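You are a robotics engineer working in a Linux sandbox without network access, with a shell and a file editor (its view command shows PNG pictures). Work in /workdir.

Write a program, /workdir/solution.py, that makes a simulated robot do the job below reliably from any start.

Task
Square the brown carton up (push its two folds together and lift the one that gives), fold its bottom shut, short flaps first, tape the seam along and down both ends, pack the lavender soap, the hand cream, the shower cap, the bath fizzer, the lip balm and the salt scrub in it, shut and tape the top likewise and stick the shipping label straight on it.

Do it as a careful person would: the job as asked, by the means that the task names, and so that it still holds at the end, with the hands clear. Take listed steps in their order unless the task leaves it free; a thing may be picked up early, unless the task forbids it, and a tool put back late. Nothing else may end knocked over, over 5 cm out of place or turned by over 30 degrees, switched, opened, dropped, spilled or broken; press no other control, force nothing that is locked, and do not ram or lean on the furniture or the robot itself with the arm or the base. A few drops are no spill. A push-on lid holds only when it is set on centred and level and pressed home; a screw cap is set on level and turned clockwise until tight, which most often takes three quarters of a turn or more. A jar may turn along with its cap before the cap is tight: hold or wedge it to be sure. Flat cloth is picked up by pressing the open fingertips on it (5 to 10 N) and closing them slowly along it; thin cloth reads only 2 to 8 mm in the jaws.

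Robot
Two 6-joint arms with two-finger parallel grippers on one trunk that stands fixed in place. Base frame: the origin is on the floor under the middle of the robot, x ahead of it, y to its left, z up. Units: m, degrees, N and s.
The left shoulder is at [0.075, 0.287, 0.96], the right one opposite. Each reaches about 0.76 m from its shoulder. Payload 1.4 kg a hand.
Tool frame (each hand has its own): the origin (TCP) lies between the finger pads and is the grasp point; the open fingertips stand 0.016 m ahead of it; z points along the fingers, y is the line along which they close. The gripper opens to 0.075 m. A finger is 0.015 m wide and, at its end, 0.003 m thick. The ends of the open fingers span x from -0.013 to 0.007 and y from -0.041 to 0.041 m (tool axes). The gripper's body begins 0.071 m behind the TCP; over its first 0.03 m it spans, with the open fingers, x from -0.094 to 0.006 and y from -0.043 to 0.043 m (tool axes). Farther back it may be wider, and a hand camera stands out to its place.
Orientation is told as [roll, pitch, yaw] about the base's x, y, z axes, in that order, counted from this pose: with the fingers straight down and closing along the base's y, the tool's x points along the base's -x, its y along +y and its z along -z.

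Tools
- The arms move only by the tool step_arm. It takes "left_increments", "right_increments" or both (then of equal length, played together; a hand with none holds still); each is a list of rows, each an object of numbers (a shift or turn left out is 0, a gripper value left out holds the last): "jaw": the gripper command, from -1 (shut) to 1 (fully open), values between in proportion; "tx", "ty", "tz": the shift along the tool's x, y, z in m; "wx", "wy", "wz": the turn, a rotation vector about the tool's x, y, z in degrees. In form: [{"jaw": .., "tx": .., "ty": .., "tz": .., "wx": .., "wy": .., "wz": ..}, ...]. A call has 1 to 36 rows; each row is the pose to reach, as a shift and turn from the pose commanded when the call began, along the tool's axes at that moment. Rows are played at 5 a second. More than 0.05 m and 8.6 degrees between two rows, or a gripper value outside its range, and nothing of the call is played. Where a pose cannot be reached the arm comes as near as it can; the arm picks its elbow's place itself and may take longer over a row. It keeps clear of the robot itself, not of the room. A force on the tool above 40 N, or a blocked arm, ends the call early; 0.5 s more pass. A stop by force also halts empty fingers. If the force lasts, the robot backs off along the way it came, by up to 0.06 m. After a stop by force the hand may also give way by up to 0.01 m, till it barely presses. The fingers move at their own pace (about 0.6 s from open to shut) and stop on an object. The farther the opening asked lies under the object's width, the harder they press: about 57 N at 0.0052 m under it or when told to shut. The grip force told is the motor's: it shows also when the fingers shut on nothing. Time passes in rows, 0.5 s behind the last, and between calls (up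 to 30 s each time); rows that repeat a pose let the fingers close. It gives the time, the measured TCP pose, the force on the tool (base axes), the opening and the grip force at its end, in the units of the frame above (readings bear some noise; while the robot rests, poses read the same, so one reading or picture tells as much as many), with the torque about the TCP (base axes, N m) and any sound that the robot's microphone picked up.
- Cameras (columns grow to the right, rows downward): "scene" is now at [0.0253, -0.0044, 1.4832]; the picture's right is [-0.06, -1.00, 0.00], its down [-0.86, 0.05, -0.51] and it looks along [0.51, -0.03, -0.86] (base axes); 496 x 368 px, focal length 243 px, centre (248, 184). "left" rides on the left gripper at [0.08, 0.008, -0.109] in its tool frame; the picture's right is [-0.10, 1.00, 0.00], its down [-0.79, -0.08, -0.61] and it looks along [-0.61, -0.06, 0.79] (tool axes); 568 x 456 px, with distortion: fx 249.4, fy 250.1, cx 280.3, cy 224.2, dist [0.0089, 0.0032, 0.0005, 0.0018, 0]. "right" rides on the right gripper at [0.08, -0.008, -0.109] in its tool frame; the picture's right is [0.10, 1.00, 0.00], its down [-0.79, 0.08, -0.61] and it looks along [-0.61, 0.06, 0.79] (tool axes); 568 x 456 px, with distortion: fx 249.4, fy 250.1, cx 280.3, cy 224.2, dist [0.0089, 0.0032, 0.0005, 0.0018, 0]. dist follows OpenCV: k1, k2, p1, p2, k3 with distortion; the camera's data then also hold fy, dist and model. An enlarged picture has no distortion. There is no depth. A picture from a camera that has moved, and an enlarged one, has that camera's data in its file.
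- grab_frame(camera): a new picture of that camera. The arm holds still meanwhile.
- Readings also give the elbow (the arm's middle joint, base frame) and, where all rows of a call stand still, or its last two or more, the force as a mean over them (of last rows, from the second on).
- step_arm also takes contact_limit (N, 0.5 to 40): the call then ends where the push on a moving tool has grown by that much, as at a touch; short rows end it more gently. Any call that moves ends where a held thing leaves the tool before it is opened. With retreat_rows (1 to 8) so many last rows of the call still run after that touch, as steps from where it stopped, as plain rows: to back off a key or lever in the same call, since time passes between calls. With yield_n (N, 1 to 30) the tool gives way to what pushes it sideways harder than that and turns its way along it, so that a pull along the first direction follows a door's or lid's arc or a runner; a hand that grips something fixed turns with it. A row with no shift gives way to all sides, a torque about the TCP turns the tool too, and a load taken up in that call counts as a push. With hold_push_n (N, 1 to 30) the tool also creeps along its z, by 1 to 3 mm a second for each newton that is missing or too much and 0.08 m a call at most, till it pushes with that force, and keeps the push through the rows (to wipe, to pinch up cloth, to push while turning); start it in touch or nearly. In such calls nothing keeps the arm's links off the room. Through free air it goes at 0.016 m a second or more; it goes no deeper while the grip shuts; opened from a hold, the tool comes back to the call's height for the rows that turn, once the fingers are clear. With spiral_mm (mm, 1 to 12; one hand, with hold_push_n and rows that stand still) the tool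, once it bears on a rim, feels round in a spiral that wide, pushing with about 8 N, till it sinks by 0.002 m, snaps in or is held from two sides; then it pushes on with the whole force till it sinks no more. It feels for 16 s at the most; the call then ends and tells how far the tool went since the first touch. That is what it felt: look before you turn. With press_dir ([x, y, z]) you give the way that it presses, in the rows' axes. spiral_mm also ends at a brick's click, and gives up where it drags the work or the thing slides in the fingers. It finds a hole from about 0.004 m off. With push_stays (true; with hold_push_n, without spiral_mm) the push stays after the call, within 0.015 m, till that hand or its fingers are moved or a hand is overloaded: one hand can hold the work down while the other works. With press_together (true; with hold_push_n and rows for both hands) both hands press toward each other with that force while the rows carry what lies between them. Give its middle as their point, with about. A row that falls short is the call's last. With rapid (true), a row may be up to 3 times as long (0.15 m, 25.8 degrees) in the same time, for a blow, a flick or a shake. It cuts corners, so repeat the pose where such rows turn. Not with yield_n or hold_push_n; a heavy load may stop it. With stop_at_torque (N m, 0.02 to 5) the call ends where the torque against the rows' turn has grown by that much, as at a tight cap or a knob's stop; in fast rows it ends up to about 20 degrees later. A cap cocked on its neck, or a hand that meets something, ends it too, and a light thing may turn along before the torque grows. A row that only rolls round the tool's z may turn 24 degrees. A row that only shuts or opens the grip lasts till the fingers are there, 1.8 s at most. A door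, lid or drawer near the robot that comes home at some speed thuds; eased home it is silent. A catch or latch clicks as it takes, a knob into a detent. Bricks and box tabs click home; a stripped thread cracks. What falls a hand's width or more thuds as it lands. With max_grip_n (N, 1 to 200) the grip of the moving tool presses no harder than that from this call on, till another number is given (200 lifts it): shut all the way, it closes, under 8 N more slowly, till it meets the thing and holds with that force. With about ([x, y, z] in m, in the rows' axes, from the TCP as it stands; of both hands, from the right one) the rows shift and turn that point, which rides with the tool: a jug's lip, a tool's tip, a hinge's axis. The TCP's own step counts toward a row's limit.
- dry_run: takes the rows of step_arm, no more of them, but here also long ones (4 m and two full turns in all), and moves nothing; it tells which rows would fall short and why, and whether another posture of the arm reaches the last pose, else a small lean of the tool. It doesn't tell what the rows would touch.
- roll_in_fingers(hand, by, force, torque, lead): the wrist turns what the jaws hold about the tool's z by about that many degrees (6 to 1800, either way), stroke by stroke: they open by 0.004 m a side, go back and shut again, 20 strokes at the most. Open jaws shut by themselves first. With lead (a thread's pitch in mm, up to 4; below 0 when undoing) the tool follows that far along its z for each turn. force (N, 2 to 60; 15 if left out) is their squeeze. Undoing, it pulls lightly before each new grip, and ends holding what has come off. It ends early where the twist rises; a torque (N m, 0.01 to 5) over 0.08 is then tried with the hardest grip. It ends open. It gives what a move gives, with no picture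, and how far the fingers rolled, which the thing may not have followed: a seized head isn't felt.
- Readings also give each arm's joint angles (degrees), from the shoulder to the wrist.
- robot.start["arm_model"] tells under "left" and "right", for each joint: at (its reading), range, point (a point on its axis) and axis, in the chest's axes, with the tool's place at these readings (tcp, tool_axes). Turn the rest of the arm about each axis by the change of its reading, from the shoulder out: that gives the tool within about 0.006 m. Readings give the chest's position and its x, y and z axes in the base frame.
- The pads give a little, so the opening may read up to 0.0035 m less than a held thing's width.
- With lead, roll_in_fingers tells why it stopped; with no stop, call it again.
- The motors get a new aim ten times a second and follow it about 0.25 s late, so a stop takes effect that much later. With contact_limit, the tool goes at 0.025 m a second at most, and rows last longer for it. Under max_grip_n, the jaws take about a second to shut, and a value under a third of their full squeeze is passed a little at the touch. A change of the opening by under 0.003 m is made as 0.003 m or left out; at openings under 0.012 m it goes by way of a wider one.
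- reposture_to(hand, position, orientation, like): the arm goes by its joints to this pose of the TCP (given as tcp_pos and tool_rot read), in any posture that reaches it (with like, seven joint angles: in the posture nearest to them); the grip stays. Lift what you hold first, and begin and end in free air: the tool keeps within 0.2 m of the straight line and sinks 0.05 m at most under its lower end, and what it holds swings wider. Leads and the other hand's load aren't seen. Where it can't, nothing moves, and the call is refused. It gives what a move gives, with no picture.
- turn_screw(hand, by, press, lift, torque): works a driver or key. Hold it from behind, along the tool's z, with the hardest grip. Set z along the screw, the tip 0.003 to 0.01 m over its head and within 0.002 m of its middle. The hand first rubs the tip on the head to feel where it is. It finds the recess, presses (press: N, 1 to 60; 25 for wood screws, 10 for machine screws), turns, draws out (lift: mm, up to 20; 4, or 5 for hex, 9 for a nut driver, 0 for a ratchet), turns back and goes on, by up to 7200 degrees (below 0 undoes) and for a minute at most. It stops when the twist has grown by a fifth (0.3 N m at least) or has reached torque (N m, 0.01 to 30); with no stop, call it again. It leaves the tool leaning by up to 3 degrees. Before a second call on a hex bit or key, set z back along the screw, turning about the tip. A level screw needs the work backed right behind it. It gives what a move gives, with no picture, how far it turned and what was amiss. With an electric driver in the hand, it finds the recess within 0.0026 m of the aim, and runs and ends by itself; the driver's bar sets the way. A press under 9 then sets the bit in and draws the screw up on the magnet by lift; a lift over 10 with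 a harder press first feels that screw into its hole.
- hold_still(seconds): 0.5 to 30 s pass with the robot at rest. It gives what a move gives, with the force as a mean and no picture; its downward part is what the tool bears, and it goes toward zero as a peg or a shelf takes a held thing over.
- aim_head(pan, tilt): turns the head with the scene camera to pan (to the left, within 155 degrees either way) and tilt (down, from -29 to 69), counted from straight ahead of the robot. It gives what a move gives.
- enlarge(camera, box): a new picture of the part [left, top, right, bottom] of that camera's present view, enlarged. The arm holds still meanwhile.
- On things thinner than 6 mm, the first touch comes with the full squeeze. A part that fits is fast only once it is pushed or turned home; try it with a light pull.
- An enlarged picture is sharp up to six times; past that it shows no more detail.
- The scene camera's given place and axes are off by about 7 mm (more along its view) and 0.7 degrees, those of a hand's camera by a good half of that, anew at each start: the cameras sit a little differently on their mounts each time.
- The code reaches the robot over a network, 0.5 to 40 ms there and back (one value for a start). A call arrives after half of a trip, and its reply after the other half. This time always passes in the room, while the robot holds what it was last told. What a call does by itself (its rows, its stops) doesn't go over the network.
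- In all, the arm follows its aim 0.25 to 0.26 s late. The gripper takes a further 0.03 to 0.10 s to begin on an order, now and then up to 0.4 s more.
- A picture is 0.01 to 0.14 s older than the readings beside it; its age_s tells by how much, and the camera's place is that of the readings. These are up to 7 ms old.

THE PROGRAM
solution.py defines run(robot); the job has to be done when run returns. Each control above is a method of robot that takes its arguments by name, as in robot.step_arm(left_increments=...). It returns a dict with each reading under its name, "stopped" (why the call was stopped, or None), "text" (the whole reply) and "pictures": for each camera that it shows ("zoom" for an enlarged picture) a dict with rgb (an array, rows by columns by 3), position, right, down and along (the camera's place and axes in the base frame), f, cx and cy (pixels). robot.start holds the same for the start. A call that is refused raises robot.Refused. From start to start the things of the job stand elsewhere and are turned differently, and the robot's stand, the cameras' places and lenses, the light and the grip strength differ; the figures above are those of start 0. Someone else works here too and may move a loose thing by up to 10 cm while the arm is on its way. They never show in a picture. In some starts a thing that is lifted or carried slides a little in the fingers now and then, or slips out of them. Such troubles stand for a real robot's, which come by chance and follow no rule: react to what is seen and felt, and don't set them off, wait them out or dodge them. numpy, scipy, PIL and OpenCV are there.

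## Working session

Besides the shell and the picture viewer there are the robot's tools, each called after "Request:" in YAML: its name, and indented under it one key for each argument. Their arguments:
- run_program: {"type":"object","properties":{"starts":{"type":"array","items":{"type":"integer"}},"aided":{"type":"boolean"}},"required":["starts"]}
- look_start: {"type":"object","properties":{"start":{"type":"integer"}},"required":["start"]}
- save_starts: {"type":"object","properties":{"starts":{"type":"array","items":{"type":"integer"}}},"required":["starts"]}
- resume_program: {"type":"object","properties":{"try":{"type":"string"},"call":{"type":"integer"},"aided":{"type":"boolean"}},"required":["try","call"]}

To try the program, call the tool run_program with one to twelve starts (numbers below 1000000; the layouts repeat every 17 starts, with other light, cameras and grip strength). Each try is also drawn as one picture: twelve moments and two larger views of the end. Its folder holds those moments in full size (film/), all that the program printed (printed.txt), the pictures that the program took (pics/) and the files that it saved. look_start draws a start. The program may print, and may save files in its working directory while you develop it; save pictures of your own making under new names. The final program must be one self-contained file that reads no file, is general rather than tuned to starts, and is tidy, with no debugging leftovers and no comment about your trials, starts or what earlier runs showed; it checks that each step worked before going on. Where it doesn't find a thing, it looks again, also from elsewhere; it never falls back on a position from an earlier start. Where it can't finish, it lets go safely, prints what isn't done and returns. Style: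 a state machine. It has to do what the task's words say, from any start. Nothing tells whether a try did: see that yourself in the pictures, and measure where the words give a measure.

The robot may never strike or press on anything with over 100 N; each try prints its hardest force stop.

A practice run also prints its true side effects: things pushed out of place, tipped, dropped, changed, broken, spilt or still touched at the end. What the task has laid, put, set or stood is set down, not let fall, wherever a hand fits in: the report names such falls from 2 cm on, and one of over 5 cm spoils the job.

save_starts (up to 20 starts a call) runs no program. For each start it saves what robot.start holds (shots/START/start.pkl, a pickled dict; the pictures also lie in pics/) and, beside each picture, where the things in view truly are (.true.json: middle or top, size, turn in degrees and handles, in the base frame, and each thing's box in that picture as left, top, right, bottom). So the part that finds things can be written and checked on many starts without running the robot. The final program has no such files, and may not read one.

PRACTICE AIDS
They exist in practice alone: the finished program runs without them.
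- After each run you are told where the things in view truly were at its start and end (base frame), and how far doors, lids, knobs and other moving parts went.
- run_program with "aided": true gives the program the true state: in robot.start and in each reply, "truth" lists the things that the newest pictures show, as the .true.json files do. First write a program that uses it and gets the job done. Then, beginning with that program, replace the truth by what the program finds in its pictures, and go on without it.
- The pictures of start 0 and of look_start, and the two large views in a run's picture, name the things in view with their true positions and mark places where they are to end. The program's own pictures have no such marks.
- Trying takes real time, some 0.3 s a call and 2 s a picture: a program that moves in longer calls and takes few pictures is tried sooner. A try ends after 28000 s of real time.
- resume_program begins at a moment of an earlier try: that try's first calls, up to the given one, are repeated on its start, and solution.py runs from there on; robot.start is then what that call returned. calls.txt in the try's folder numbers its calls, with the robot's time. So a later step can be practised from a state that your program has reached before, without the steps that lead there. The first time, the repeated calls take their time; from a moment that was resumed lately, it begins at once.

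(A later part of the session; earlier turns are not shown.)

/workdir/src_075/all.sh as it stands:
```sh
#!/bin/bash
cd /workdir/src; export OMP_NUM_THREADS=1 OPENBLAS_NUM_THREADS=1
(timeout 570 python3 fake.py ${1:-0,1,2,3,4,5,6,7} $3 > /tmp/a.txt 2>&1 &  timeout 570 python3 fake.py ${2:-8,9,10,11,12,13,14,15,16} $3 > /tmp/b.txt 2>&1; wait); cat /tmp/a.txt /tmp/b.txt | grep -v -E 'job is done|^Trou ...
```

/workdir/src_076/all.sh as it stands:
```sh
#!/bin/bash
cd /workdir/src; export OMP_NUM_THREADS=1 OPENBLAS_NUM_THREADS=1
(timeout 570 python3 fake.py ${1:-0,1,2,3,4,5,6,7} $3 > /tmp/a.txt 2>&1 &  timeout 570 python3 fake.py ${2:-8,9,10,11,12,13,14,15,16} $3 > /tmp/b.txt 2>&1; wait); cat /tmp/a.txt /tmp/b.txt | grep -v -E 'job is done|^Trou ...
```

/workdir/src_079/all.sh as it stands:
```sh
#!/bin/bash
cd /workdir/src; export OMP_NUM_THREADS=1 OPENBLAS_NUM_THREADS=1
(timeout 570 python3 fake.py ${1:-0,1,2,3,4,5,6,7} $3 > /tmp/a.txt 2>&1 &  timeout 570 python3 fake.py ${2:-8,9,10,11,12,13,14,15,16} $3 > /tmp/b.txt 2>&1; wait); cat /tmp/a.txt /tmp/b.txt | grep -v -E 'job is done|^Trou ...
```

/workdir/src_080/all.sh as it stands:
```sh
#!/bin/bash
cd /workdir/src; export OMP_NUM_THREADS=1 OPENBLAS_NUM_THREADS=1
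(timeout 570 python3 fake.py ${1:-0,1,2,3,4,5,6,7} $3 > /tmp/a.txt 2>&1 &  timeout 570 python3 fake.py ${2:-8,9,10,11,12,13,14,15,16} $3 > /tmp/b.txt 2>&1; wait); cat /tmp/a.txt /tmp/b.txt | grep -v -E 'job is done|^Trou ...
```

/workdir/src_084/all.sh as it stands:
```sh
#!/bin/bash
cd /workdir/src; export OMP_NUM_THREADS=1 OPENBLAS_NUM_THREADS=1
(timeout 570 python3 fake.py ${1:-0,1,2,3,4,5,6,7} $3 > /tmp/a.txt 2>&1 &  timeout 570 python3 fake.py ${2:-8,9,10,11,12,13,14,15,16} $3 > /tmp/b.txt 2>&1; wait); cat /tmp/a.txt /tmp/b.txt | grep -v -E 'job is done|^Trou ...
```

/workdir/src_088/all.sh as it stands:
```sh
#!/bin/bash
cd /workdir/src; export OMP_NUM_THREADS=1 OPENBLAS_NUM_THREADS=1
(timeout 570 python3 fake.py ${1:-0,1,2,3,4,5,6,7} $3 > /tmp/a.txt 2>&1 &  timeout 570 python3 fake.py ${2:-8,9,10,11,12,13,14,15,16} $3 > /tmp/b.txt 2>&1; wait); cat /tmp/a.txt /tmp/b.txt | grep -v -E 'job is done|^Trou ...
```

```bash
cd /workdir/src; cat h_bench.py o_job.py
```

```text
# --------------------------------------------------- the things on the table

class Thing:
    """Something on the table: its shape, its measures x as last seen or as expected, and other guesses at the two.

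    While it is lost, it is sought in a range (a middle and a reach, each of x, y and heading) with at least so many looks."""
    spread, sure, lost, looks = (), 0.7, True, 1

    def __init__(self, name, shapes, x, reach):
        self.name, self.shapes, self.shape, self.x, self.range, self.before = name, shapes, shapes[0], V(*x), (V(*x), reach), []

    @property
    def frame(self):
        return self.shape.frames(self.x[None])[0, 0]

    def blocks(self):
        return self.shape.blocks(self.x)

    def guesses(self):
        return [(self.shape, self.x)] + self.before

    def search(self, views, reach, others, tries):
        return self.shape.search(views, self.x, reach, self.spread, others, tries)

    def fall(self, point):
        """Notes that it has fallen from a point, and may lie on any side."""
        self.x, self.lost = np.r_[point[:2], self.x[2:]], True
        self.range, self.before = (self.x.copy(), (0.2, 0.2, 180)), [(shape, self.x) for shape in self.shapes if shape is not self.shape]


class Gun(Thing):
    def blocks(self):
        return super().blocks() + [block(self.frame, (-0.165, -0.012, -GUN_HALF), (0.012, 0.045, GUN_HALF))]

    def search(self, views, reach, others, tries):
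        """Where it may point any way, its roll is sought first."""
        if reach[2] < 180:
            return super().search(views, reach, others, tries)
        x = TAPE_ROLL.search(views, self.x, (*reach[:2], 0), (), others, 2 * tries)
        return self.shape.search(views, x, (0.013, 0.013, 180), (), others, tries)


class Carton(Thing):
    sure = 0.55

    def __init__(self):
        super().__init__('carton', CARTON, (0.4, 0.15, 0, 2, *[0] * 8), (0.18, 0.22, 38))
        self.taped = set()      # the ways in which it stands with tape on top

    way = property(lambda self: CARTON.index(self.shape))
    frame = property(lambda self: flat(*self.x[:3]))
    angle = property(lambda self: self.x[3])
    flaps = property(lambda self: self.x[4:8])
    rim = property(lambda self: RIM if self.way == UPRIGHT else WALL + FLAP)

    @property
    def spread(self):
        if self.way == LYING:
            return (1, *[1] * 8) if self.angle < 8 else (6, *[3] * 8)
        if self.way in self.taped:
            return (2 * (self.way == STANDING), *[0] * 4, *[2 * (self.way == STANDING)] * 4)
        return {STANDING: (4, *[7] * 4, *[2] * 4), SIDEWAYS: (0, *[0] * 4, *[3] * 4), UPRIGHT: (0, *[7] * 4, *[0] * 4)}[self.way]

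    def expect(self, way=None, frame=None, angle=None, flaps=None):
        """Notes what a step should have made of the carton; what it was till then stays a guess."""
        self.before, self.x = self.guesses(), self.x.copy()
        if way is not None:
            if way == UPRIGHT and self.way != UPRIGHT:
                self.x[3:] = SHUT_BELOW
            self.shape = CARTON[way]
        if frame is not None:
            self.x[:3] = spot_of(frame)
        if angle is not None:
            self.x[3] = angle
        for which, deg in (flaps or {}).items():
            self.x[4 + which] = deg

    def search(self, views, reach, others, tries):
        """The walls first; then each upper flap is tried at all angles. One whose way an arm hides stays as it is expected."""
        if self.way not in {STANDING, UPRIGHT} - self.taped:
            return super().search(views, reach, others, tries)
        spread = V(*self.spread)
        for k in range(4):
            edge = np.linspace(-Y, Y, 7) * HALF[1 - k % 2] + FLAP * Z
            way = np.concatenate([at(flap_frame(self.frame, self.rim, k, deg), edge) for deg in (0, 45, 90)])
            spread[1 + k] *= max(view.shows(way).mean() for view in views) > 0.9
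        x = self.shape.search(views, self.x, reach, spread, others, tries)
        for k in [4 + which for which in (RIGHT, LEFT, NEAR, FAR) if spread[1 + which]]:
            rows = np.tile(x, (36, 1))
            rows[1:, k] = np.arange(-9, 96, 3)
            x = max(rows, key=lambda y: self.shape.rate(views, y, others)[0] - min(abs(y[k] - self.x[k]) / 3, 12))
        return self.shape.refine(views, x, np.r_[0.002, 0.002, 1, spread / 4], others, 0.002)

    def squared(self, wall):
        """Its frame once it has been pushed square while one long wall is held."""
        return self.frame @ pose(HALF[1] * (1 if wall == LEFT else -1) * V(cos(self.angle), sin(self.angle) - 1, 0))


class Good(Thing):
    """One of the things to pack. Each of its lies is its size along x, y, z and the number of ways in which it then fits a grip across y.

    A slot is x, y, z in the carton, where it is held ahead of its middle by a tool with a pitch. It bears a squeeze (N)."""

    def __init__(self, name, paint, size, ways, squeeze, ahead, pitch, *slots):
        self.squeeze, self.ahead, self.pitch, self.slots = squeeze, ahead, pitch, V(*slots)
        self.handy = {pitch + more: (more / 35) ** 2 for more in range(-16, 33, 8)}     # pitches to take it with, and their costs
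        self.awkward = {other: 0.9 - other / 200 for other in range(-36, pitch - 16, 6)}
        self.fallen, self.laid, (long, wide, high) = False, False, size
        self.lies = [(V(*size), ways), (V(long, high, wide), 2), (V(wide, high, long), 2)][:2 + (wide < long < 0.08)]
        solids = [Solid(-s / 2, s / 2, step=0.004) for s, _ in self.lies]
        if ways > 4:
            solids = [Solid(-V(*size) / 2, V(*size) / 2, True, 0.004, pose(R=spin(0, deg))) for deg in (0, 90)]
        shapes = [Shape([solid], long / 2 + 0.005, paint, partial(propped, TRAY_FLOOR + s[2] / 2)) for solid, (s, _) in zip(solids, self.lies)]
        super().__init__(name, shapes, (0.4, -0.3, 0, 0, 0, 0), (0.22, 0.22, 180))

    size = property(lambda self: self.lies[self.shapes.index(self.shape)][0])
    ways = property(lambda self: self.lies[self.shapes.index(self.shape)][1])
    spread = property(lambda self: self.fallen * V(0.007, 9, 9 * (self.ways > 2 or self.lies[0][1] <= 4)))
    looks = property(lambda self: 1 + self.fallen)
    pitches = property(lambda self: self.handy if self.laid else self.handy | self.awkward)
    corners = property(lambda self: np.array([[x, y, z] for x in (-1, 1) for y in (-1, 1) for z in (-1, 1)]) * self.size / 2)

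    def search(self, views, reach, others, tries):
        """It is taken to lie level, unless it has fallen and that does not fit."""
        reach = *reach[:2], min(reach[2], 180 / self.ways * (self.ways <= 4))
        level = self.shape.search(views, np.r_[self.x[:4], 0, 0], reach, self.spread[:1] / 2, others, tries)
        if not self.fallen or self.shape.rate(views, level, others)[1] > 0.75:
            return level
        return super().search(views, reach, others, tries)

    def fall(self, point):
        self.x[3:], self.fallen, self.laid = 0, True, False
        super().fall(point)

    def lay(self, x):
        """Notes that it is to lie level at x, where a handy grip has room."""
        self.x, self.fallen, self.laid = np.r_[x, -TRAY_FLOOR, 0, 0], False, True


# The camera has room in the carton only while the fingers are in its far half; at the near end it stays outside, over the flap.
GOODS = [('lavender soap', (270, 0.17), (0.075, 0.048, 0.028), 2, 32, 0.022, 10, (-0.004, -0.028, 0)),
         ('hand cream', (345, 0.15), (0.1, 0.032, 0.03), 2, 21, 0.008, 18, (0.025, 0.034, 0)),
         ('shower cap', (220, 0.22), (0.06, 0.045, 0.026), 2, 21, -0.012, 38, (0.072, -0.028, 0)),
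         ('bath fizzer', (18, 0.6), (0.042, 0.042, 0.036), 4, 32, 0, -5, (-0.075, -0.03, 0)),
         ('lip balm', (118, 0.12), (0.04, 0.04, 0.02), 24, 32, 0, 5, (0.008, -0.026, 0.028), (0.008, 0.03, 0.03)),
         ('salt scrub', (177, 0.2), (0.048, 0.048, 0.036), 24, 32, 0, -5, (-0.068, 0.028, 0))]


class Bench(Arms):
    """The arms and eyes with what these have found. The list of things leaves out what is held or packed."""

    def __init__(self, robot):
        super().__init__(robot)
        self.eyes, self.things, self.edge = Eyes(self), [], None
        self.heap = 0.036       # how high the things in the carton may reach
        self.carton, self.goods = Carton(), [Good(*good) for good in GOODS]
        self.gun = Gun('tape gun', [GUN, GUN_OVER], (0.45, 0.5, 0), (0.2, 0.25, 35))
        self.feeder = Thing('label feeder', [FEEDER], (0.57, 0.3, 0), (0.2, 0.25, 35))
        self.tray = Thing('tray', [TRAY], (0.43, -0.3, 0), (0.18, 0.18, 90))
        self.leaflet = Thing('leaflet', [LEAFLET], (0.76, 0.05, 0), (0.18, 0.2, 20))

    def boxes(self, *but):
        return [b for thing in self.things if thing not in but for b in thing.blocks()]

    def inside_table(self, P):
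        """How far points lie within the part of the table that is known to be there."""
        return np.min([P[..., 0] - self.edge[0], self.edge[1] - P[..., 1], P[..., 1] - self.edge[2]], 0)

    def survey(self):
        """Finds all that has not been found yet."""
        for thing in (self.gun, self.feeder, self.carton, self.tray, self.leaflet, *sorted(self.goods, key=lambda good: -good.size.prod())):
            if thing not in self.things:
                if thing in self.goods:
                    thing.range[0][:2] = self.tray.x[:2]
                self.find(thing)
        view, across = self.eyes.head(V(0.3, 0, TABLE), 1), np.linspace(-0.3, 0.4, 60)
        nearest, rightmost, _ = np.min([thing.shape.points(thing.x[None])[0][0].min(0) for thing in self.things], 0)
        xs = np.arange(0.15, max(nearest, 0.15) + 0.01, 0.002)
        lines = np.stack(np.broadcast_arrays(xs[:, None], across, TABLE), -1)
        seen = view.match(lines, Y, 0.005).mean(1) > 0.5
        self.edge = V(xs[seen].max() if seen.any() else nearest, self.gun.x[1] + 0.075, rightmost)
        log('   edge', self.edge, nearest)  # dev

    def close_up(self, thing, margin=0.035):
        return self.eyes.head(thing.shape.middle(thing.x), thing.shape.size + margin)

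    def fit(self, thing, views, reach, tries=1, earlier=()):
        """Sets a thing's measures by the best of its guesses; gives their agreement with the views, or None if too little shows."""
        others = [(t.shape, t.x) for t in self.things if t not in (thing, self.tray, self.leaflet) and not t.lost]
        kept, fits = thing.guesses()[0], [(*shape.rate(views, x, others), shape, x) for shape, x in earlier]
        for k, (thing.shape, thing.x) in enumerate(thing.guesses()):
            x = thing.search(views, reach, others, tries)
            evidence, mean, count = thing.shape.rate(views, x, others)
            fits.append((evidence * (0.93 if k else 1), mean, count, thing.shape, x))
        _, mean, count, *best = max(fits, key=lambda fit: fit[0])
        self.report(thing, fits, views)  # dev
        if count < 0.1 * thing.shape.count + 10:
            thing.shape, thing.x = kept
            return None
        thing.shape, thing.x = best if mean > 0.6 * thing.sure else kept
        return mean

    def look(self, thing, hand=None, hidden=False):
        """Measures a thing anew, with the head or a hand's camera: near where it should be, and if need be farther off."""
        views = [self.eyes.hand(hand) if hand else self.close_up(thing)]
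        guess, mean = (thing.shape, thing.x), self.fit(thing, views, (0.013, 0.013, 6))
        if mean is None and hidden:
            return
        if mean is None or mean < thing.sure:
            near, (thing.shape, thing.x) = (thing.shape, thing.x), guess
            views.append(self.close_up(thing, 0.12))
            if (self.fit(thing, views, (0.11, 0.11, 90 if thing in self.goods else 25), 4, [near]) or 0) < 0.6 * thing.sure:
                raise Trouble(f'the {thing.name} is not seen where it should be')
        thing.before = []

    def confirm(self, thing, hand=None, slack=0.008):
        """Looks whether a thing is still where the arm has gone for it; gives the little that it is off."""
        before = thing.frame
        self.look(thing, hand, hidden=hand is None)
        if np.any(gap(before, thing.frame) > (slack, 700 * slack)):
            raise Trouble(f'the {thing.name} has moved')
        return thing.frame @ inv(before)

    def still_there(self, thing):
        """Like confirm, where the arms hide so much that the earlier measures are the better ones."""
        x = thing.x
        self.confirm(thing, slack=0.015)
        thing.x = x

    def find(self, thing):
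        """Seeks a thing all over its range, first with the head, then with the hands' cameras from elsewhere."""
        (x, reach), views, guesses = thing.range, [], thing.guesses()
        middle, near = V(*x[:2], TABLE), 'left' if x[1] > -0.1 else 'right'
        for k, h in enumerate((None, near, near, OTHER[near])):
            if h:
                bearing = heading(middle - SHOULDER[h]) if k == 1 else -90 * SIDE[h]
                views.append(self.look_from(h, middle, V(cos(bearing), sin(bearing), -2)))
                self.travel(h, PARK[h], ON_TABLE)
            else:
                views.append(self.eyes.head(middle, reach[0] + thing.shape.size))
            (thing.shape, thing.x), *thing.before = [(shape, np.r_[x[:3], y[3:]]) for shape, y in guesses]
            self.fit(thing, views[::-1], reach, 8)
            thing.before = []
            if (self.fit(thing, views[1:] + [self.close_up(thing)], (0.025, 0.025, 8), 3) or 0) > thing.sure - 0.1 - 0.05 * min(k, 2) and len(views) >= thing.looks:
                self.things += [thing] * (thing not in self.things)
                thing.lost = False
                return
        (thing.shape, thing.x), *thing.before = guesses
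        raise Trouble(f'the {thing.name} is not to be found')

    def look_from(self, h, point, sight, distance=0.36):
        """A picture of a point from a hand's camera that looks at it, over the fingers, as nearly along the sight as it can."""
        spot = at(self.eyes.mount[h], distance * V(0, -sin(18), cos(18)))
        options = [[pose(point - R @ spot, R)] for R in POSTURES]
        cost = 2 - 2 * POSTURES @ unit(spot - self.eyes.mount[h][:3, 3]) @ unit(sight)
        best = choose(self, h, options, [ON_TABLE + self.carton.blocks()], other=self.body(OTHER[h]), cost=cost, hand=hand_balls(self.width(h)))
        self.travel(h, options[best][0], ON_TABLE)
        return self.eyes.hand(h)

    def take(self, h, thing, load, home):
        """Notes that a hand holds a thing, and with which pose of the tool it can be set down."""
        self.things = [other for other in self.things if other is not thing]
        self.load[h], load.thing, load.width, load.home = load, thing, self.width(h), home

    def lose(self, h):
        thing, point = self.load[h].thing, at(self.tcp(h), self.load[h].middle)
        super().lose(h)
        if thing:
            thing.fall(point)
            self.things.append(thing)

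    def in_carton(self, good):
        """Whether a good is seen in the carton, or has fallen at its opening and is nowhere to be seen round it."""
        return np.all(np.abs(at(inv(self.carton.frame), good.frame[:3, 3])[:2]) < HALF + 0.03 * good.lost)

    def stow(self, good, height):
        """Notes that a good is in the carton and may reach to a height over its floor."""
        self.things = [thing for thing in self.things if thing is not good]
        self.goods.remove(good)
        self.heap = np.clip(height, self.heap, 0.08)

    def put_back(self, h):
        """Sets down what a hand holds."""
        T, thing = self.load[h].home, self.load[h].thing
        self.travel(h, shifted(T, 0.06 * Z))
        self.follow({h: [shifted(T, up * Z) for up in (0.022, 0.008)]}, v=0.05)
        self.load[h], self.bias[h] = EMPTY, np.zeros(6)
        self.move({h: T}, v=0.03, rest=1)
        self.things.append(thing)
        self.grip(h, self.width(h) + 0.025)
        self.move({h: shifted(T, 0.07 * Z)}, v=0.08)

    def let_go(self, h):
        """Frees a hand: it sets down what it holds, opens and backs off."""
        if self.load[h].mass and self.load[h].home is None:
            self.touch(h, -0.2 * Z, 6, 0.007)
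            self.lose(h)
        self.relax(h)
        if self.load[h] is EMPTY and self.last[h + '_finger_force'] > 3 and self.width(h) > 0.0015:
            self.grip(h, self.width(h) + 0.015)
        for margin in (0.03, 0.005):
            P, r = self.body(h)
            if clearance(P[None], r, self.boxes())[0] < margin:
                self.back_off(h)
        if self.load[h].thing:
            self.put_back(h)

    def back_off(self, h):
        """Draws a hand back and up, the way that is most open."""
        T, hand = self.aim[h], np.r_[hand_balls(self.width(h)), self.load[h].balls]
        ways = [unit(up * Z - T[:3, 2] + 0.7 * side) for up in (0, 0.7, 2, 6) for side in (0 * X, -X, X, -Y, Y)]
        options = [[shifted(T, d * way) for d in (0.02, 0.06)] for way in ways]
        self.move({h: options[choose(self, h, options, [self.carton.blocks()], other=self.body(OTHER[h]), hand=hand)]}, v=0.06)

    def park(self, h):
        self.travel(h, PARK[h])

    def review(self, thing):
        if not thing.lost:
            with suppress(Trouble):
                return self.look(thing)
            if thing in self.goods:
                thing.fall(thing.x)
        self.find(thing)

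    def stand_back(self, *hands):
        for h in hands:
            self.travel(h, ASIDE[h])


# ----------------------------------------------------------------- the job

class Job:
    """A state machine. Each state does one step and checks it; the next one follows from what is seen and what has been done."""

    STEPS = {'calibrate': 'measuring the cameras and arms', 'survey': 'finding the things', 'lay_out': 'making room round the carton',
             'square': 'squaring the carton up', 'overbend': 'bending its walls square', 'stand': 'standing it on end',
             'ready_gun': 'laying the tape gun ready', 'near_flap': 'folding the first short flap', 'far_flap': 'folding the second short flap',
             'right_flap': 'folding the first long flap', 'left_flap': 'folding the second long flap', 'tape': 'taping the seam',
             'tip_over': 'tipping the carton over', 'set_upright': 'setting it upright',
             'bring_back': 'bringing the carton back within reach', 'make_room': 'making room beside the carton',
             'pack': 'packing', 'peel': 'peeling the label off its feeder', 'label': 'laying the label on', 'rub': 'rubbing it down',
             'tidy': 'putting the tape gun back'}
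    TRIES = 4

    def __init__(self, g):
        self.g, self.done, self.failures = g, set(), Counter()
        self.retry = 0          # how often the present step has failed
        self.gun_home, self.gun_spot, self.label_axes, self.slides = None, None, None, Counter()

    def state(self):
        g, carton, done = self.g, self.g.carton, self.done
        top = carton.way == UPRIGHT
        wanted = {'calibrate': 'calibrate' not in done, 'survey': 'survey' not in done}
        if carton.way == LYING:
            wanted |= {'lay_out': 'lay_out' not in done, 'square': carton.angle < 25, 'overbend': carton.angle < 68, 'stand': True}
        wanted |= {'ready_gun': UPRIGHT not in carton.taped and not gun_lies_at(g, self.gun_spot), 'tip_over': carton.way == STANDING and carton.taped,
                   'set_upright': carton.way == SIDEWAYS}
        if top and g.goods:
            wanted |= {'make_room': self.slides[g.goods[0].name] < 2 and hemmed_in(g, g.goods[0]), 'pack': True}
        if carton.way not in carton.taped:
            wanted |= {name: (name, top) not in done for name in ('near_flap', 'far_flap')}
            wanted |= {'bring_back': self.slides[carton.way] < 2 and carton.flaps[LEFT] < 60 and out_of_reach(carton)}
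            wanted |= {name: (name, top) not in done for name in ('right_flap', 'left_flap', 'tape')}
        wanted |= {'peel': 'peel' not in done, 'label': g.load['left'] is not EMPTY, 'rub': 'rub' not in done, 'tidy': 'tidy' not in done}
        return next((name for name, needed in wanted.items() if needed), None)

    def run(self):
        while state := self.state():
            self.g.enter(self, state)  # dev
            occasion = state, self.g.carton.way == UPRIGHT, len(self.g.goods)
            self.retry = self.failures[occasion]
            try:
                getattr(self, state)()
            except (Trouble, self.g.robot.Refused) as trouble:
                print(f'Trouble with {self.STEPS[state]}: {trouble}')
                log('TROUBLE', state, trouble); self.g.show()  # dev
                self.failures[occasion] += 1
                if self.g.strict: return  # dev
                self.recover()
                if self.failures[occasion] >= self.TRIES:
                    print(f'Not done: {self.STEPS[state]}, and all that comes after it.')
                    return
        print('The job is done.')

    def attempt(self, step, subject):
        for _ in range(2):
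            try:
                return step(subject)
            except (Trouble, self.g.robot.Refused) as trouble:
                print(f'Trouble while starting afresh: {trouble}')
                log('TROUBLE recover', step.__name__, trouble)  # dev

    def recover(self):
        """Lets go, takes the hands out of the way and looks at everything anew."""
        g = self.g
        for step, h in ((g.let_go, 'left'), (g.let_go, 'right'), (g.park, 'right'), (g.park, 'left')):
            self.attempt(step, h)
        for thing in sorted(g.things, key=lambda thing: thing.lost):
            self.attempt(g.review, thing)

    def see_carton(self):
        self.g.stand_back(*HANDS)
        self.g.look(self.g.carton)
        return self.g.carton

    def calibrate(self):
        self.g.eyes.calibrate()
        self.done.add('calibrate')

    def survey(self):
        self.g.survey()
        self.gun_home = self.g.gun.x
        self.done.add('survey')

    def lay_out(self):
        g = self.g
        goal, cost = squaring_place(g)
        log('   lay out', g.carton.x[:3], best_shift(g), '->', goal, cost)  # dev
        if self.slides[LYING] == 3 or best_shift(g)[1] < squaring_cost(g, goal[None])[0] + 0.25 * (1 + self.slides[LYING]):
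            self.done.add('lay_out')
            return
        self.slides[LYING] += 1
        slide_flat(g, flat(*goal[:3]))
        g.look(g.carton)

    def square(self):
        g = self.g
        push_folds(g, best_shift(g)[0], min(1.4, 1 + 0.2 * self.retry))
        g.look(g.carton)
        if g.carton.angle < 25:
            raise Trouble('the carton has not opened')

    def overbend(self):
        overbend(self.g)
        if self.see_carton().angle < 68:
            raise Trouble('the carton has sprung back too far')

    def stand(self):
        stand_up(self.g, 'right', STANDING, closing_place(self.g, WALL + FLAP) @ pose(HALF[1] * cos(self.g.carton.angle) * X))
        if self.see_carton().way != STANDING:
            raise Trouble('the carton does not stand')

    def ready_gun(self):
        self.gun_spot = gun_place(self.g, self.gun_home)
        move_gun(self.g, self.gun_spot)

    def folded(self, state, which, least):
        carton = self.see_carton()
        if carton.flaps[which] < least:
            raise Trouble('the flap has sprung back')
        self.done.add((state, carton.way == UPRIGHT))

    def near_flap(self):
        crease_short(self.g, NEAR, closing_place(self.g, self.g.carton.rim), 3 * self.retry)
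        self.folded('near_flap', NEAR, 45)

    def far_flap(self):
        crease_short(self.g, FAR, closing_place(self.g, self.g.carton.rim), 3 * self.retry)
        self.folded('far_flap', FAR, 55)

    def bring_back(self):
        self.slides[self.g.carton.way] += 1
        move_carton(self.g, closing_place(self.g, self.g.carton.rim))
        self.see_carton()

    def right_flap(self):
        if self.g.carton.flaps[RIGHT] < 15:
            crease_first_long(self.g)
        self.folded('right_flap', RIGHT, 15)

    def left_flap(self):
        if self.g.carton.flaps[LEFT] < 15:
            crease_second_long(self.g)
        self.folded('left_flap', LEFT, 15)

    def tape(self):
        g, carton, hand = self.g, self.g.carton, np.r_[hand_balls(0.02), gun_load(TO_TAPE).balls]
        shut_long(g, swept('left', [gun_pose(carton.frame, x, carton.rim + z, 0) for x, z in ((-0.145, -LEG), (-0.125, 0.02), (-0.075, 0.015))], hand))
        whole = tape(g, LEG + 0.01 * self.retry)
        lift_off(g, 'right')
        g.stand_back('right')
        g.put_back('left')
        carton.taped.add(carton.way)
        self.see_carton()
        if not (whole or self.retry >= 2) or not tape_holds(g):
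            carton.taped.remove(carton.way)
            raise Trouble('the tape does not hold the seam shut')

    def tip_over(self):
        g = self.g
        goal = tipping_place(g)
        for tilt in (0, 90):
            if tilt or np.any(gap(g.carton.frame, goal) > (0.02, 6)):
                carry(g, goal, tilt)
                self.see_carton()
        if g.carton.way == STANDING:
            raise Trouble('the carton has not tipped over')

    def set_upright(self):
        stand_up(self.g, 'left', UPRIGHT, packing_place(self.g))
        if self.see_carton().way != UPRIGHT:
            raise Trouble('the carton does not stand')

    def make_room(self):
        self.slides[self.g.goods[0].name] += 1
        move_carton(self.g, packing_place(self.g))
        self.see_carton()

    def pack(self):
        g, good = self.g, self.g.goods[0]
        if g.in_carton(good):
            print(f'The {good.name} has fallen into the carton{", as far as can be told" * good.lost}.')
            g.stow(good, good.size.max())
        elif good.lost:
            g.find(good)
        else:
            pack(g, good)
        if not g.goods:
            self.see_carton()

    def peel(self):
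        g = self.g
        if g.load['left'] is EMPTY:
            self.label_axes = label_grip(g)
            peel_label(g, self.label_axes)
        g.travel('left', laying_way(g, self.label_axes)[0])
        if find_label(g, g.feeder.frame @ ON_FEEDER, (0.013, 0.013, 6)) is not None:
            g.load['left'], g.feeder.shape = EMPTY, FEEDER
            raise Trouble('the label is still on its feeder')
        self.done.add('peel')

    def label(self):
        lay_label(self.g, self.label_axes)

    def see_label(self):
        L = find_label(self.g, self.see_carton().frame @ ON_CARTON, (0.04, 0.04, 20))
        if L is None:
            raise Trouble('the label is not seen on the carton')
        return L

    def rub(self):
        rub_label(self.g, self.see_label())
        askew = gap(self.see_label(), self.g.carton.frame)[1]
        if askew > 5:
            print(f'Not done: the label is {askew:.0f} degrees askew.')
        self.done.add('rub')

    def tidy(self):
        move_gun(self.g, self.gun_home)
        for h in HANDS:
            self.g.park(h)
        self.done.add('tidy')
```

```bash
cd /workdir; grep -n "^==\|TROUBLE\|see carton" runs/084_start31/log.txt | sed -n '/call 7[0-9][0-9]/,$p' | cut -c1-160 | head -50; cat src/x7.py src/x3.py; sed -n 1,100p src/dev_rig.py
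```

```text
411:== near_flap call 730 t 955 cpu 112
416:      [732] see carton: 384 22 38 90 -5 1 -2 1 r0.63 n393 | true 378 22 37 90 -6 1 -1 0
418:      [741] see carton: 422 48 33 90 -5 1 -0 0 r0.63 n398 (191) (190) | true 416 49 34 90 -6 -1 -1 0
430:      [765] see carton: 424 50 34 90 -4 0 73 -1 r0.65 n410 (207) (207) | true 418 49 34 90 -6 -0 69 nan
431:== far_flap call 765 t 996 cpu 119
436:      [767] see carton: 424 50 34 90 -4 0 72 -1 r0.65 n386 | true 418 49 34 90 -6 -0 69 -2
449:      [797] see carton: 422 50 35 90 69 0 66 1 r0.60 n388 (176) (176) | true 417 51 35 90 66 -0 69 nan
450:== right_flap call 797 t 1033 cpu 124
452:      [800] see carton: 423 51 35 90 69 0 66 1 r0.69 n175 | true 417 51 35 90 66 -0 69 0
461:      [824] see carton: 423 58 36 90 91 0 49 40 r0.63 n369 (174) (177) | true 420 57 36 90 88 -2 84 nan
462:== left_flap call 824 t 1076 cpu 128
464:      [826] see carton: 424 58 36 90 91 0 48 39 r0.64 n346 | true 420 57 36 90 88 -2 84 40
470:      [843] see carton: 421 57 36 90 87 -9 83 38 r0.56 n391 (156) (159) | true 420 57 36 90 87 46 87 40
471:TROUBLE left_flap the flap has sprung back
474:      [847] see carton: 423 57 36 90 89 48 86 40 r0.68 n312 | true 420 57 36 90 nan nan nan nan
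478:== left_flap call 850 t 1108 cpu 135
480:      [852] see carton: 423 56 36 90 89 48 86 40 r0.69 n297 | true 420 57 36 90 87 46 87 40
486:      [872] see carton: 441 18 19 90 90 77 86 37 r0.52 n309 (113) (115) | true 438 17 18 90 nan 48 88 40
487:      [873] see carton: 440 15 18 90 87 50 83 40 r0.67 n624 (219) (325) (320) | true 438 17 18 90 nan 48 88 40
488:== tape call 873 t 1139 cpu 145
491:      [875] see carton: 440 16 18 90 87 50 83 40 r0.71 n200 | true 438 17 18 90 87 48 88 40
497:      [892] see carton: 442 15 17 90 90 90 90 90 r0.71 n227 | true 439 16 18 90 90 90 90 89
551:TROUBLE tape stopped in row 1 (left hand): the force on the tool passed its limit at 40 N (the readings are from after the stop); the commanded pose is now 
557:      [987] see carton: 437 16 18 90 37 -3 85 53 r0.54 n425 | true 436 15 18 90 nan nan nan nan
558:      [988] see carton: 437 16 18 90 37 -3 85 53 r0.53 n850 (320) (265) | true 436 15 18 90 nan nan nan nan
562:== tape call 991 t 1316 cpu 161
565:      [993] see carton: 437 15 18 90 37 -3 80 53 r0.50 n363 | true 436 15 18 90 90 90 90 90
566:      [994] see carton: 437 15 18 90 37 -3 78 54 r0.51 n738 (256) (263) | true 436 15 18 90 90 90 90 90
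572:      [1013] see carton: 448 22 18 90 90 90 84 90 r0.56 n225 | true 445 23 18 90 90 90 90 90
631:TROUBLE tape stopped in row 1 (left hand): the force on the tool passed its limit at 40 N (the readings are from after the stop); the commanded pose is now 
637:      [1082] see carton: 454 27 17 90 89 -3 85 15 r0.45 n463 | true 452 27 17 90 nan nan nan nan
638:      [1083] see carton: 453 28 18 90 38 -2 78 14 r0.46 n966 (269) (304) | true 452 27 17 90 nan nan nan nan
642:== tape call 1086 t 1453 cpu 175
645:      [1088] see carton: 453 27 18 90 38 -2 78 14 r0.43 n298 | true 452 27 17 90 90 90 90 90
646:      [1089] see carton: 453 27 18 90 38 -2 78 14 r0.45 n596 (178) (179) | true 452 27 17 90 90 90 90 90
652:      [1108] see carton: 455 26 17 90 90 90 80 90 r0.56 n245 | true 452 27 17 90 90 90 90 90
668:TROUBLE tape something has slipped from the left hand
671:      [1159] see carton: 449 36 23 90 38 92 79 88 r0.38 n316 | true 453 25 17 90 nan nan nan nan
672:      [1160] see carton: 455 24 17 90 38 39 78 15 r0.49 n810 (134) (272) | true 453 25 17 90 nan nan nan nan
RESUME = [("084_start25", 613), ("084_start31", 873)]
def trial(g, job):
    g.strict = False; job.TRIES = 3; g.stop_at = ('near_flap', 'peel')
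    for t in g.goods:
        if t.name == 'lip balm': t.fallen = True; t.x[4:] = 0
    job.run()
def trial(g, job):
    g.strict = False; job.TRIES = 3
    job.run()
import pickle, os, time, sys, glob
np.set_printoptions(precision=4, suppress=True, linewidth=170)
def log(*a):
    with open('log.txt', 'a') as f: print(*a, file=f)
def each(run, name):
    with open(f'/workdir/runs/{run}/{name}.pkl', 'rb') as f:
        while True:
            try: yield pickle.load(f)
            except EOFError: return
def cam_pose(pic): return pose(pic['position'], np.column_stack([pic['right'], pic['down'], pic['along']]))
def mm(p): return (np.asarray(p) * 1000).round().astype(int)
def true_carton(T, way):
    T = {t['name'][13:]: t for t in T if t['name'].startswith('brown carton')}
    def now(n, d=0): return T[n]['now'] if n in T else d
    th = now('left wall', now('right wall', 180 - now('back wall', 90))); c = T.get('')
    if way == SIDEWAYS: return None
    order = {STANDING: 'left front right back', UPRIGHT: 'right front left back', LYING: 'left back right front'}[way].split()
    ends = ('top', 'bottom') if way == UPRIGHT else ('bottom', 'top')
    fl = [now(f'{n} {e} flap', np.nan) for e in ends for n in order]
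    if way == LYING: return V(*c['centre'][:2], c['yaw'] + 90, th, *fl) if c else None
    if way == UPRIGHT and 'inside' in T: return V(*T['inside']['top'][:2], wrap(T['inside']['yaw'] - 30, 180) + 30, 90, *fl)
    if not c: return None
    R = turn(Z, c['yaw'] + 180 * (way == STANDING)); return V(*(V(*c['centre'][:2]) + (R @ V(-0.075 * cos(th), -0.075 * sin(th) - 0.00175, 0))[:2]), wrap(c['yaw'] + 180 * (way == STANDING)), th, *fl)
def truths(T):
    out = {}
    if 'red tape gun' in T: t = T['red tape gun']; out['tape gun'] = spot_of(flat(*t['centre'][:2], t['yaw']) @ pose(V(0.1393, -0.05, 0) + ROLL))
    if 'shipping label' in T: t = T['shipping label']; out['label feeder'] = V(*t['centre'][:2], t['yaw'] + 90)
    if 'gift tray' in T: t = T['gift tray']; out['tray'] = V(*t['centre'][:2], t['yaw'])
    if 'carton leaflet' in T: t = T['carton leaflet']; out['leaflet'] = spot_of(flat(*t['centre'][:2], t['yaw'] + 90) @ pose([-.0965, 0, 0]))
    for good in GOODS:
        if good[0] in T: t = T[good[0]]; out[good[0]] = V(*t['centre'][:2], t['yaw'])
    return out
def brief(x): return ' '.join(f'{v:.0f}' for v in (*x[:2] * 1000, *x[2:8]))
class Dev(Bench):
    strict, snaps, stop_at = True, True, ()
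    def __init__(self, robot):
        self.n = 0; self.fresh = []; super().__init__(robot)
    def call(self, name, **kw):
        r = super().call(name, **kw); self.n += 1
        if 'truth' in r and r['pictures']: self.fresh = r['truth']
        if name == 'step_arm':
            extra = [l for l in r['text'].split('\n') if not l.startswith(('t:', 'stops so far', 'left_', 'right_', 'chest', 'head', 'left joints', 'right joints'))]
            if extra: log('   call', self.n, '|', ' / '.join(extra).replace("the force on the tool changed by as much as was asked; the commanded pose now lies on the row's line, as far along as the tool got", 'CONTACT')[:300])
        return r
    def everything(self): return [self.carton, self.gun, self.feeder, self.tray, self.leaflet]
    def enter(self, job, state):
        log(f'== {state} call {self.n} t {self.last.get("t", 0):.0f} cpu {time.process_time():.0f}')
        d = {k: getattr(self, k) for k in ('bias', 'push', 'drag', 'sent', 'aim', 'n', 'edge', 'heap')}
        d.update(stamp=stamp(self.last), state=state, SHIFT=SHIFT, ZERO=ZERO, mount=self.eyes.mount, whole={k: v for k, v in self.eyes.whole.__dict__.items() if k not in ('nearest', 'tints')}, way=self.carton.way, taped=self.carton.taped,
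                 x={t.name: t.x for t in self.everything() + self.goods}, things=[t.name for t in self.things], lie={t.name: (t.shapes + [t.shape]).index(t.shape) for t in self.everything() + self.goods}, job={k: v for k, v in job.__dict__.items() if k != 'g'})
        with open('states.pkl', 'ab') as f: pickle.dump(d, f)
        if state in self.stop_at: raise SystemExit
    def restore(self, job, d):
        self.__dict__.update({k: d[k] for k in ('bias', 'push', 'drag', 'sent', 'aim', 'n', 'edge')}); SHIFT.update(d['SHIFT']); ZERO.update(d['ZERO'])
        self.eyes.mount = d['mount']; self.eyes.whole = View.__new__(View); self.eyes.whole.__dict__.update(d['whole']); self.carton.shape = CARTON[d['way']]; self.carton.taped = d.get('taped', set())
        self.goods = [t for t in self.goods if t.name in d['x']]
        for t in self.everything() + self.goods:
            t.x = np.r_[d['x'][t.name], np.zeros(len(t.x))][:len(t.x)]; t.lost = t.name not in d['things']
            if 'lie' in d: t.shape = (t.shapes + [BARE_FEEDER])[d['lie'][t.name]]
        self.things = [t for t in self.everything() + self.goods if t.name in d['things']]; job.__dict__.update(d['job']); job.failures = Counter(job.failures); job.slides = Counter(job.slides if isinstance(job.slides, dict) else {}); self.heap = d.get('heap', .036)
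        if 'lie' not in d:
            self.edge = np.r_[self.edge, -.4]
            self.gun.x = spot_of(flat(*self.gun.x) @ pose(ROLL)); job.failures = dict.fromkeys(job.STEPS, 0)
            job.gun_spot = self.gun.x if job.gun_home is not None else None
            job.gun_home = self.gun.x if job.gun_home is None else spot_of(job.gun_home @ pose(ROLL))
    def report(self, thing, fits, views):
        ev, mean, count, shape, x = max(fits, key=lambda f: f[0])
        true = true_carton(self.fresh, CARTON.index(shape)) if thing is self.carton else truths({t['name']: t for t in self.fresh}).get(thing.name)
        log(f'      [{self.n}] see {thing.name}: {brief(x)} r{mean:.2f} n{count}', *[f'({f[0]:.0f})' for f in fits if len(fits) > 1], '' if true is None else '| true ' + brief(true))
        with open('fits.pkl', 'ab') as f: pickle.dump((self.n, thing.name, CARTON.index(shape) if thing is self.carton else None, thing.x, x, true, [(v.T, v.f, v.c, v.arms, cv2.imencode('.png', v.rgb)[1]) for v in views]), f)
    def show(self, tag='', hands=HANDS, F=None):
        out = []
        for h in hands:
            T = self.tcp(h); R = np.eye(3) if F is None else F[:3, :3].T; p = at(T, self.load[h].point); p = p if F is None else at(inv(F), p)
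            out.append(f"{h[0]} {mm(p)} e{mm(-R @ self.error(h))} {gap(T, self.aim[h])[1]:.0f}d F{(R @ self.force(h)).round().astype(int)} w{self.width(h) * 1000:.0f}")
        log(f'[{self.n}] {tag}', ' | '.join(out))
    def snap(self, p, times=2.5):
        if not self.snaps: return
        u, v = self.eyes.whole.pixel(p); H, W = self.eyes.whole.rgb.shape[:2]; a, b = W / times / 2, H / times / 2
        u = np.clip(u, a, W - a); v = np.clip(v, b, H - b)
        self.call('enlarge', camera='scene', box=[int(u - a), int(v - b), int(u + a), int(v + b)])
        true = true_carton(self.fresh, self.carton.way); log(f'      [{self.n}] snap', '' if true is None else brief(true))
def check(h, Ts, blocks=(), width=0.0, other=None, tag=''):
    Q, room = ik(h, np.array(Ts))
    log('   check', tag, h, 'room', room.round(), 'apart', mm(clearance(*balls(h, Q, hand_balls(width)), [], other)) if other is not None else '')
def resumed(robot):
    """The saved state that fits robot.start, if this is a resumed try."""
    if robot.start['t'] < 1: return None
    found = [(np.abs(d['stamp'] - stamp(robot.start)).max(), k, run, d) for k, (run, n) in enumerate(RESUME) for d in each(run, 'states') if d['n'] == n]
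    off, _, run, d = min(found)
    log('resumed', run, d['n'], off, stamp(robot.start))
    return d
def stamp(r): return np.r_[r['left_tcp_pos'], r['right_tcp_pos']]
def run(robot):
    d = resumed(robot)
    if d: Eyes.__init__ = lambda self, g: setattr(self, 'g', g)
    g = Dev(robot); job = Job(g)
    if d: g.restore(job, d)
    try: trial(g, job)
    except SystemExit: pass
```

```bash
cd /workdir/src; time ./all.sh 2>&1 | tail -40
```

```text
--- 0 high 1.08 | square 416 177 -0 | overbend 415 102 -0 | far_flap 429 12 34 | pack^ 399 -44 31 | far_flap^ 429 12 34
    near_flap: l apart 10@crease_short , r apart 10@crease_short 
    right_flap: l apart 15@leave 
--- 1 high 1.08 | square 458 125 -7 | overbend 451 65 -7 | far_flap 401 19 32 | pack^ 371 -12 30 | far_flap^ 407 15 33
--- 2 high 1.23 | square 417 232 -3 | overbend 410 112 -3 | far_flap 381 54 33 | pack^ 332 21 30 | far_flap^ 403 66 34
--- 3 high 1.08 | square 364 217 15 | overbend 396 102 15 | far_flap 375 77 33 | pack^ 313 43 18 | far_flap^ 406 84 37
--- 4 high 1.08 | square 352 79 13 | overbend 383 -52 13 | far_flap 390 20 32 | pack^ 364 -6 30 | far_flap^ 408 -5 31
--- 5 high 1.08 | square 450 137 -8 | overbend 437 48 -8 | far_flap 429 11 34 | pack^ 395 -22 22 | far_flap^ 429 11 34
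    near_flap: l apart 10@crease_short , r apart 10@crease_short 
    right_flap: l apart 15@leave 
--- 6 high 1.08 | square 422 97 -2 | overbend 421 82 -2 | far_flap 427 7 34 | pack^ 398 -42 32 | far_flap^ 427 7 34
--- 7 high 1.08 | square 417 171 -1 | overbend 417 96 -1 | far_flap 429 11 34 | pack^ 399 -25 36 | far_flap^ 429 11 34
    square: l clear 4@push_folds/tape gun 
    near_flap: l apart 10@crease_short , r apart 10@crease_short 
    right_flap: l apart 15@leave 
--- 8 high 1.08 | square 401 107 10 | overbend 406 78 10 | far_flap 390 20 32 | pack^ 364 -6 30 | far_flap^ 407 15 33
--- 9 high 1.08 | square 379 152 14 | overbend 415 7 14 | far_flap 390 20 32 | pack^ 337 18 27 | far_flap^ 407 15 33
--- 10 high 1.08 | square 394 111 9 | overbend 397 96 9 | far_flap 390 20 32 | pack^ 363 -6 31 | far_flap^ 407 15 33
--- 11 high 1.08 | square 387 107 15 | overbend 391 93 15 | far_flap 390 20 32 | pack^ 364 -6 30 | far_flap^ 407 15 33
--- 12 high 1.08 | square 440 199 -11 | overbend 423 110 -11 | far_flap 396 60 33 | pack^ 356 13 12 | far_flap^ 407 70 36
    overbend: l room 2@overbend 
--- 13 high 1.21 | square 396 198 4 | overbend 403 108 4 | far_flap 386 51 33 | pack^ 323 29 24 | far_flap^ 407 52 35
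--- 14 high 1.08 | square 421 209 -5 | overbend 413 119 -5 | far_flap 403 35 33 | pack^ 372 9 32 | far_flap^ 407 38 34
--- 15 high 1.08 | square 347 203 10 | overbend 371 70 10 | far_flap 422 57 37 | pack^ 313 42 17 | far_flap^ 422 57 37
    tip_over: l clear 4@travel:carry/label feeder 
    pack^: r clear 3@pick/bath fizzer 
--- 16 high 1.08 | square 426 134 0 | overbend 426 89 0 | far_flap 429 12 34 | pack^ 399 -44 31 | far_flap^ 429 12 34
    near_flap: l apart 10@crease_short , r apart 10@crease_short 
    right_flap: l apart 15@leave 
real	3m22.402s
user	6m2.692s
sys	0m10.219s
```

```bash
cd /workdir; ls runs/088_start31 runs/088_start31/film runs/088_start31/pics | head -70; cat runs/086_start31/log.txt | head -12 | cut -c1-200; sed -n 868,884p runs/088_start31/calls.txt | cut -c1-250
```

```text
runs/088_start31:
calls.txt
film
film.png
fits.pkl
log.txt
pics
printed.txt
slips.pkl
solution.py
states.pkl

runs/088_start31/film:
00_1139s.png
01_1139s.png
02_1203s.png
03_1203s.png
04_1203s.png
05_1203s.png
06_1268s.png
07_1268s.png
08_1268s.png
09_1268s.png
10_1285s.png
11_1285s.png

runs/088_start31/pics:
1026_zoom.json
1026_zoom.png
1042_zoom.json
1042_zoom.png
1043_zoom.json
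1043_zoom.png
1044_zoom.json
1044_zoom.png
1046_left.json
1046_left.png
934_zoom.json
934_zoom.png
937_zoom.json
937_zoom.png
941_zoom.json
941_zoom.png
942_zoom.json
942_zoom.png
943_zoom.json
943_zoom.png
944_zoom.json
944_zoom.png
945_zoom.json
945_zoom.png
947_zoom.json
947_zoom.png
953_zoom.json
953_zoom.png
962_zoom.json
962_zoom.png
967_zoom.json
967_zoom.png
969_left.json
969_left.png
973_left.json
973_left.png
979_left.json
979_left.png
986_zoom.json
986_zoom.png
999_zoom.json
999_zoom.png
868 1129.6 s enlarge
869 1133.0 s step_arm
870 1136.1 s step_arm
871 1138.9 s step_arm
872 1138.9 s enlarge
873 1141.1 s enlarge
874 1141.9 s step_arm
875 1144.8 s step_arm
876 1144.8 s enlarge
877 1147.3 s step_arm
878 1152.3 s step_arm
879 1155.0 s step_arm
880 1155.0 s enlarge
881 1156.1 s enlarge
882 1156.5 s enlarge
883 1156.8 s enlarge
884 1157.1 s enlargecat: runs/086_start31/log.txt: No such file or directory
```

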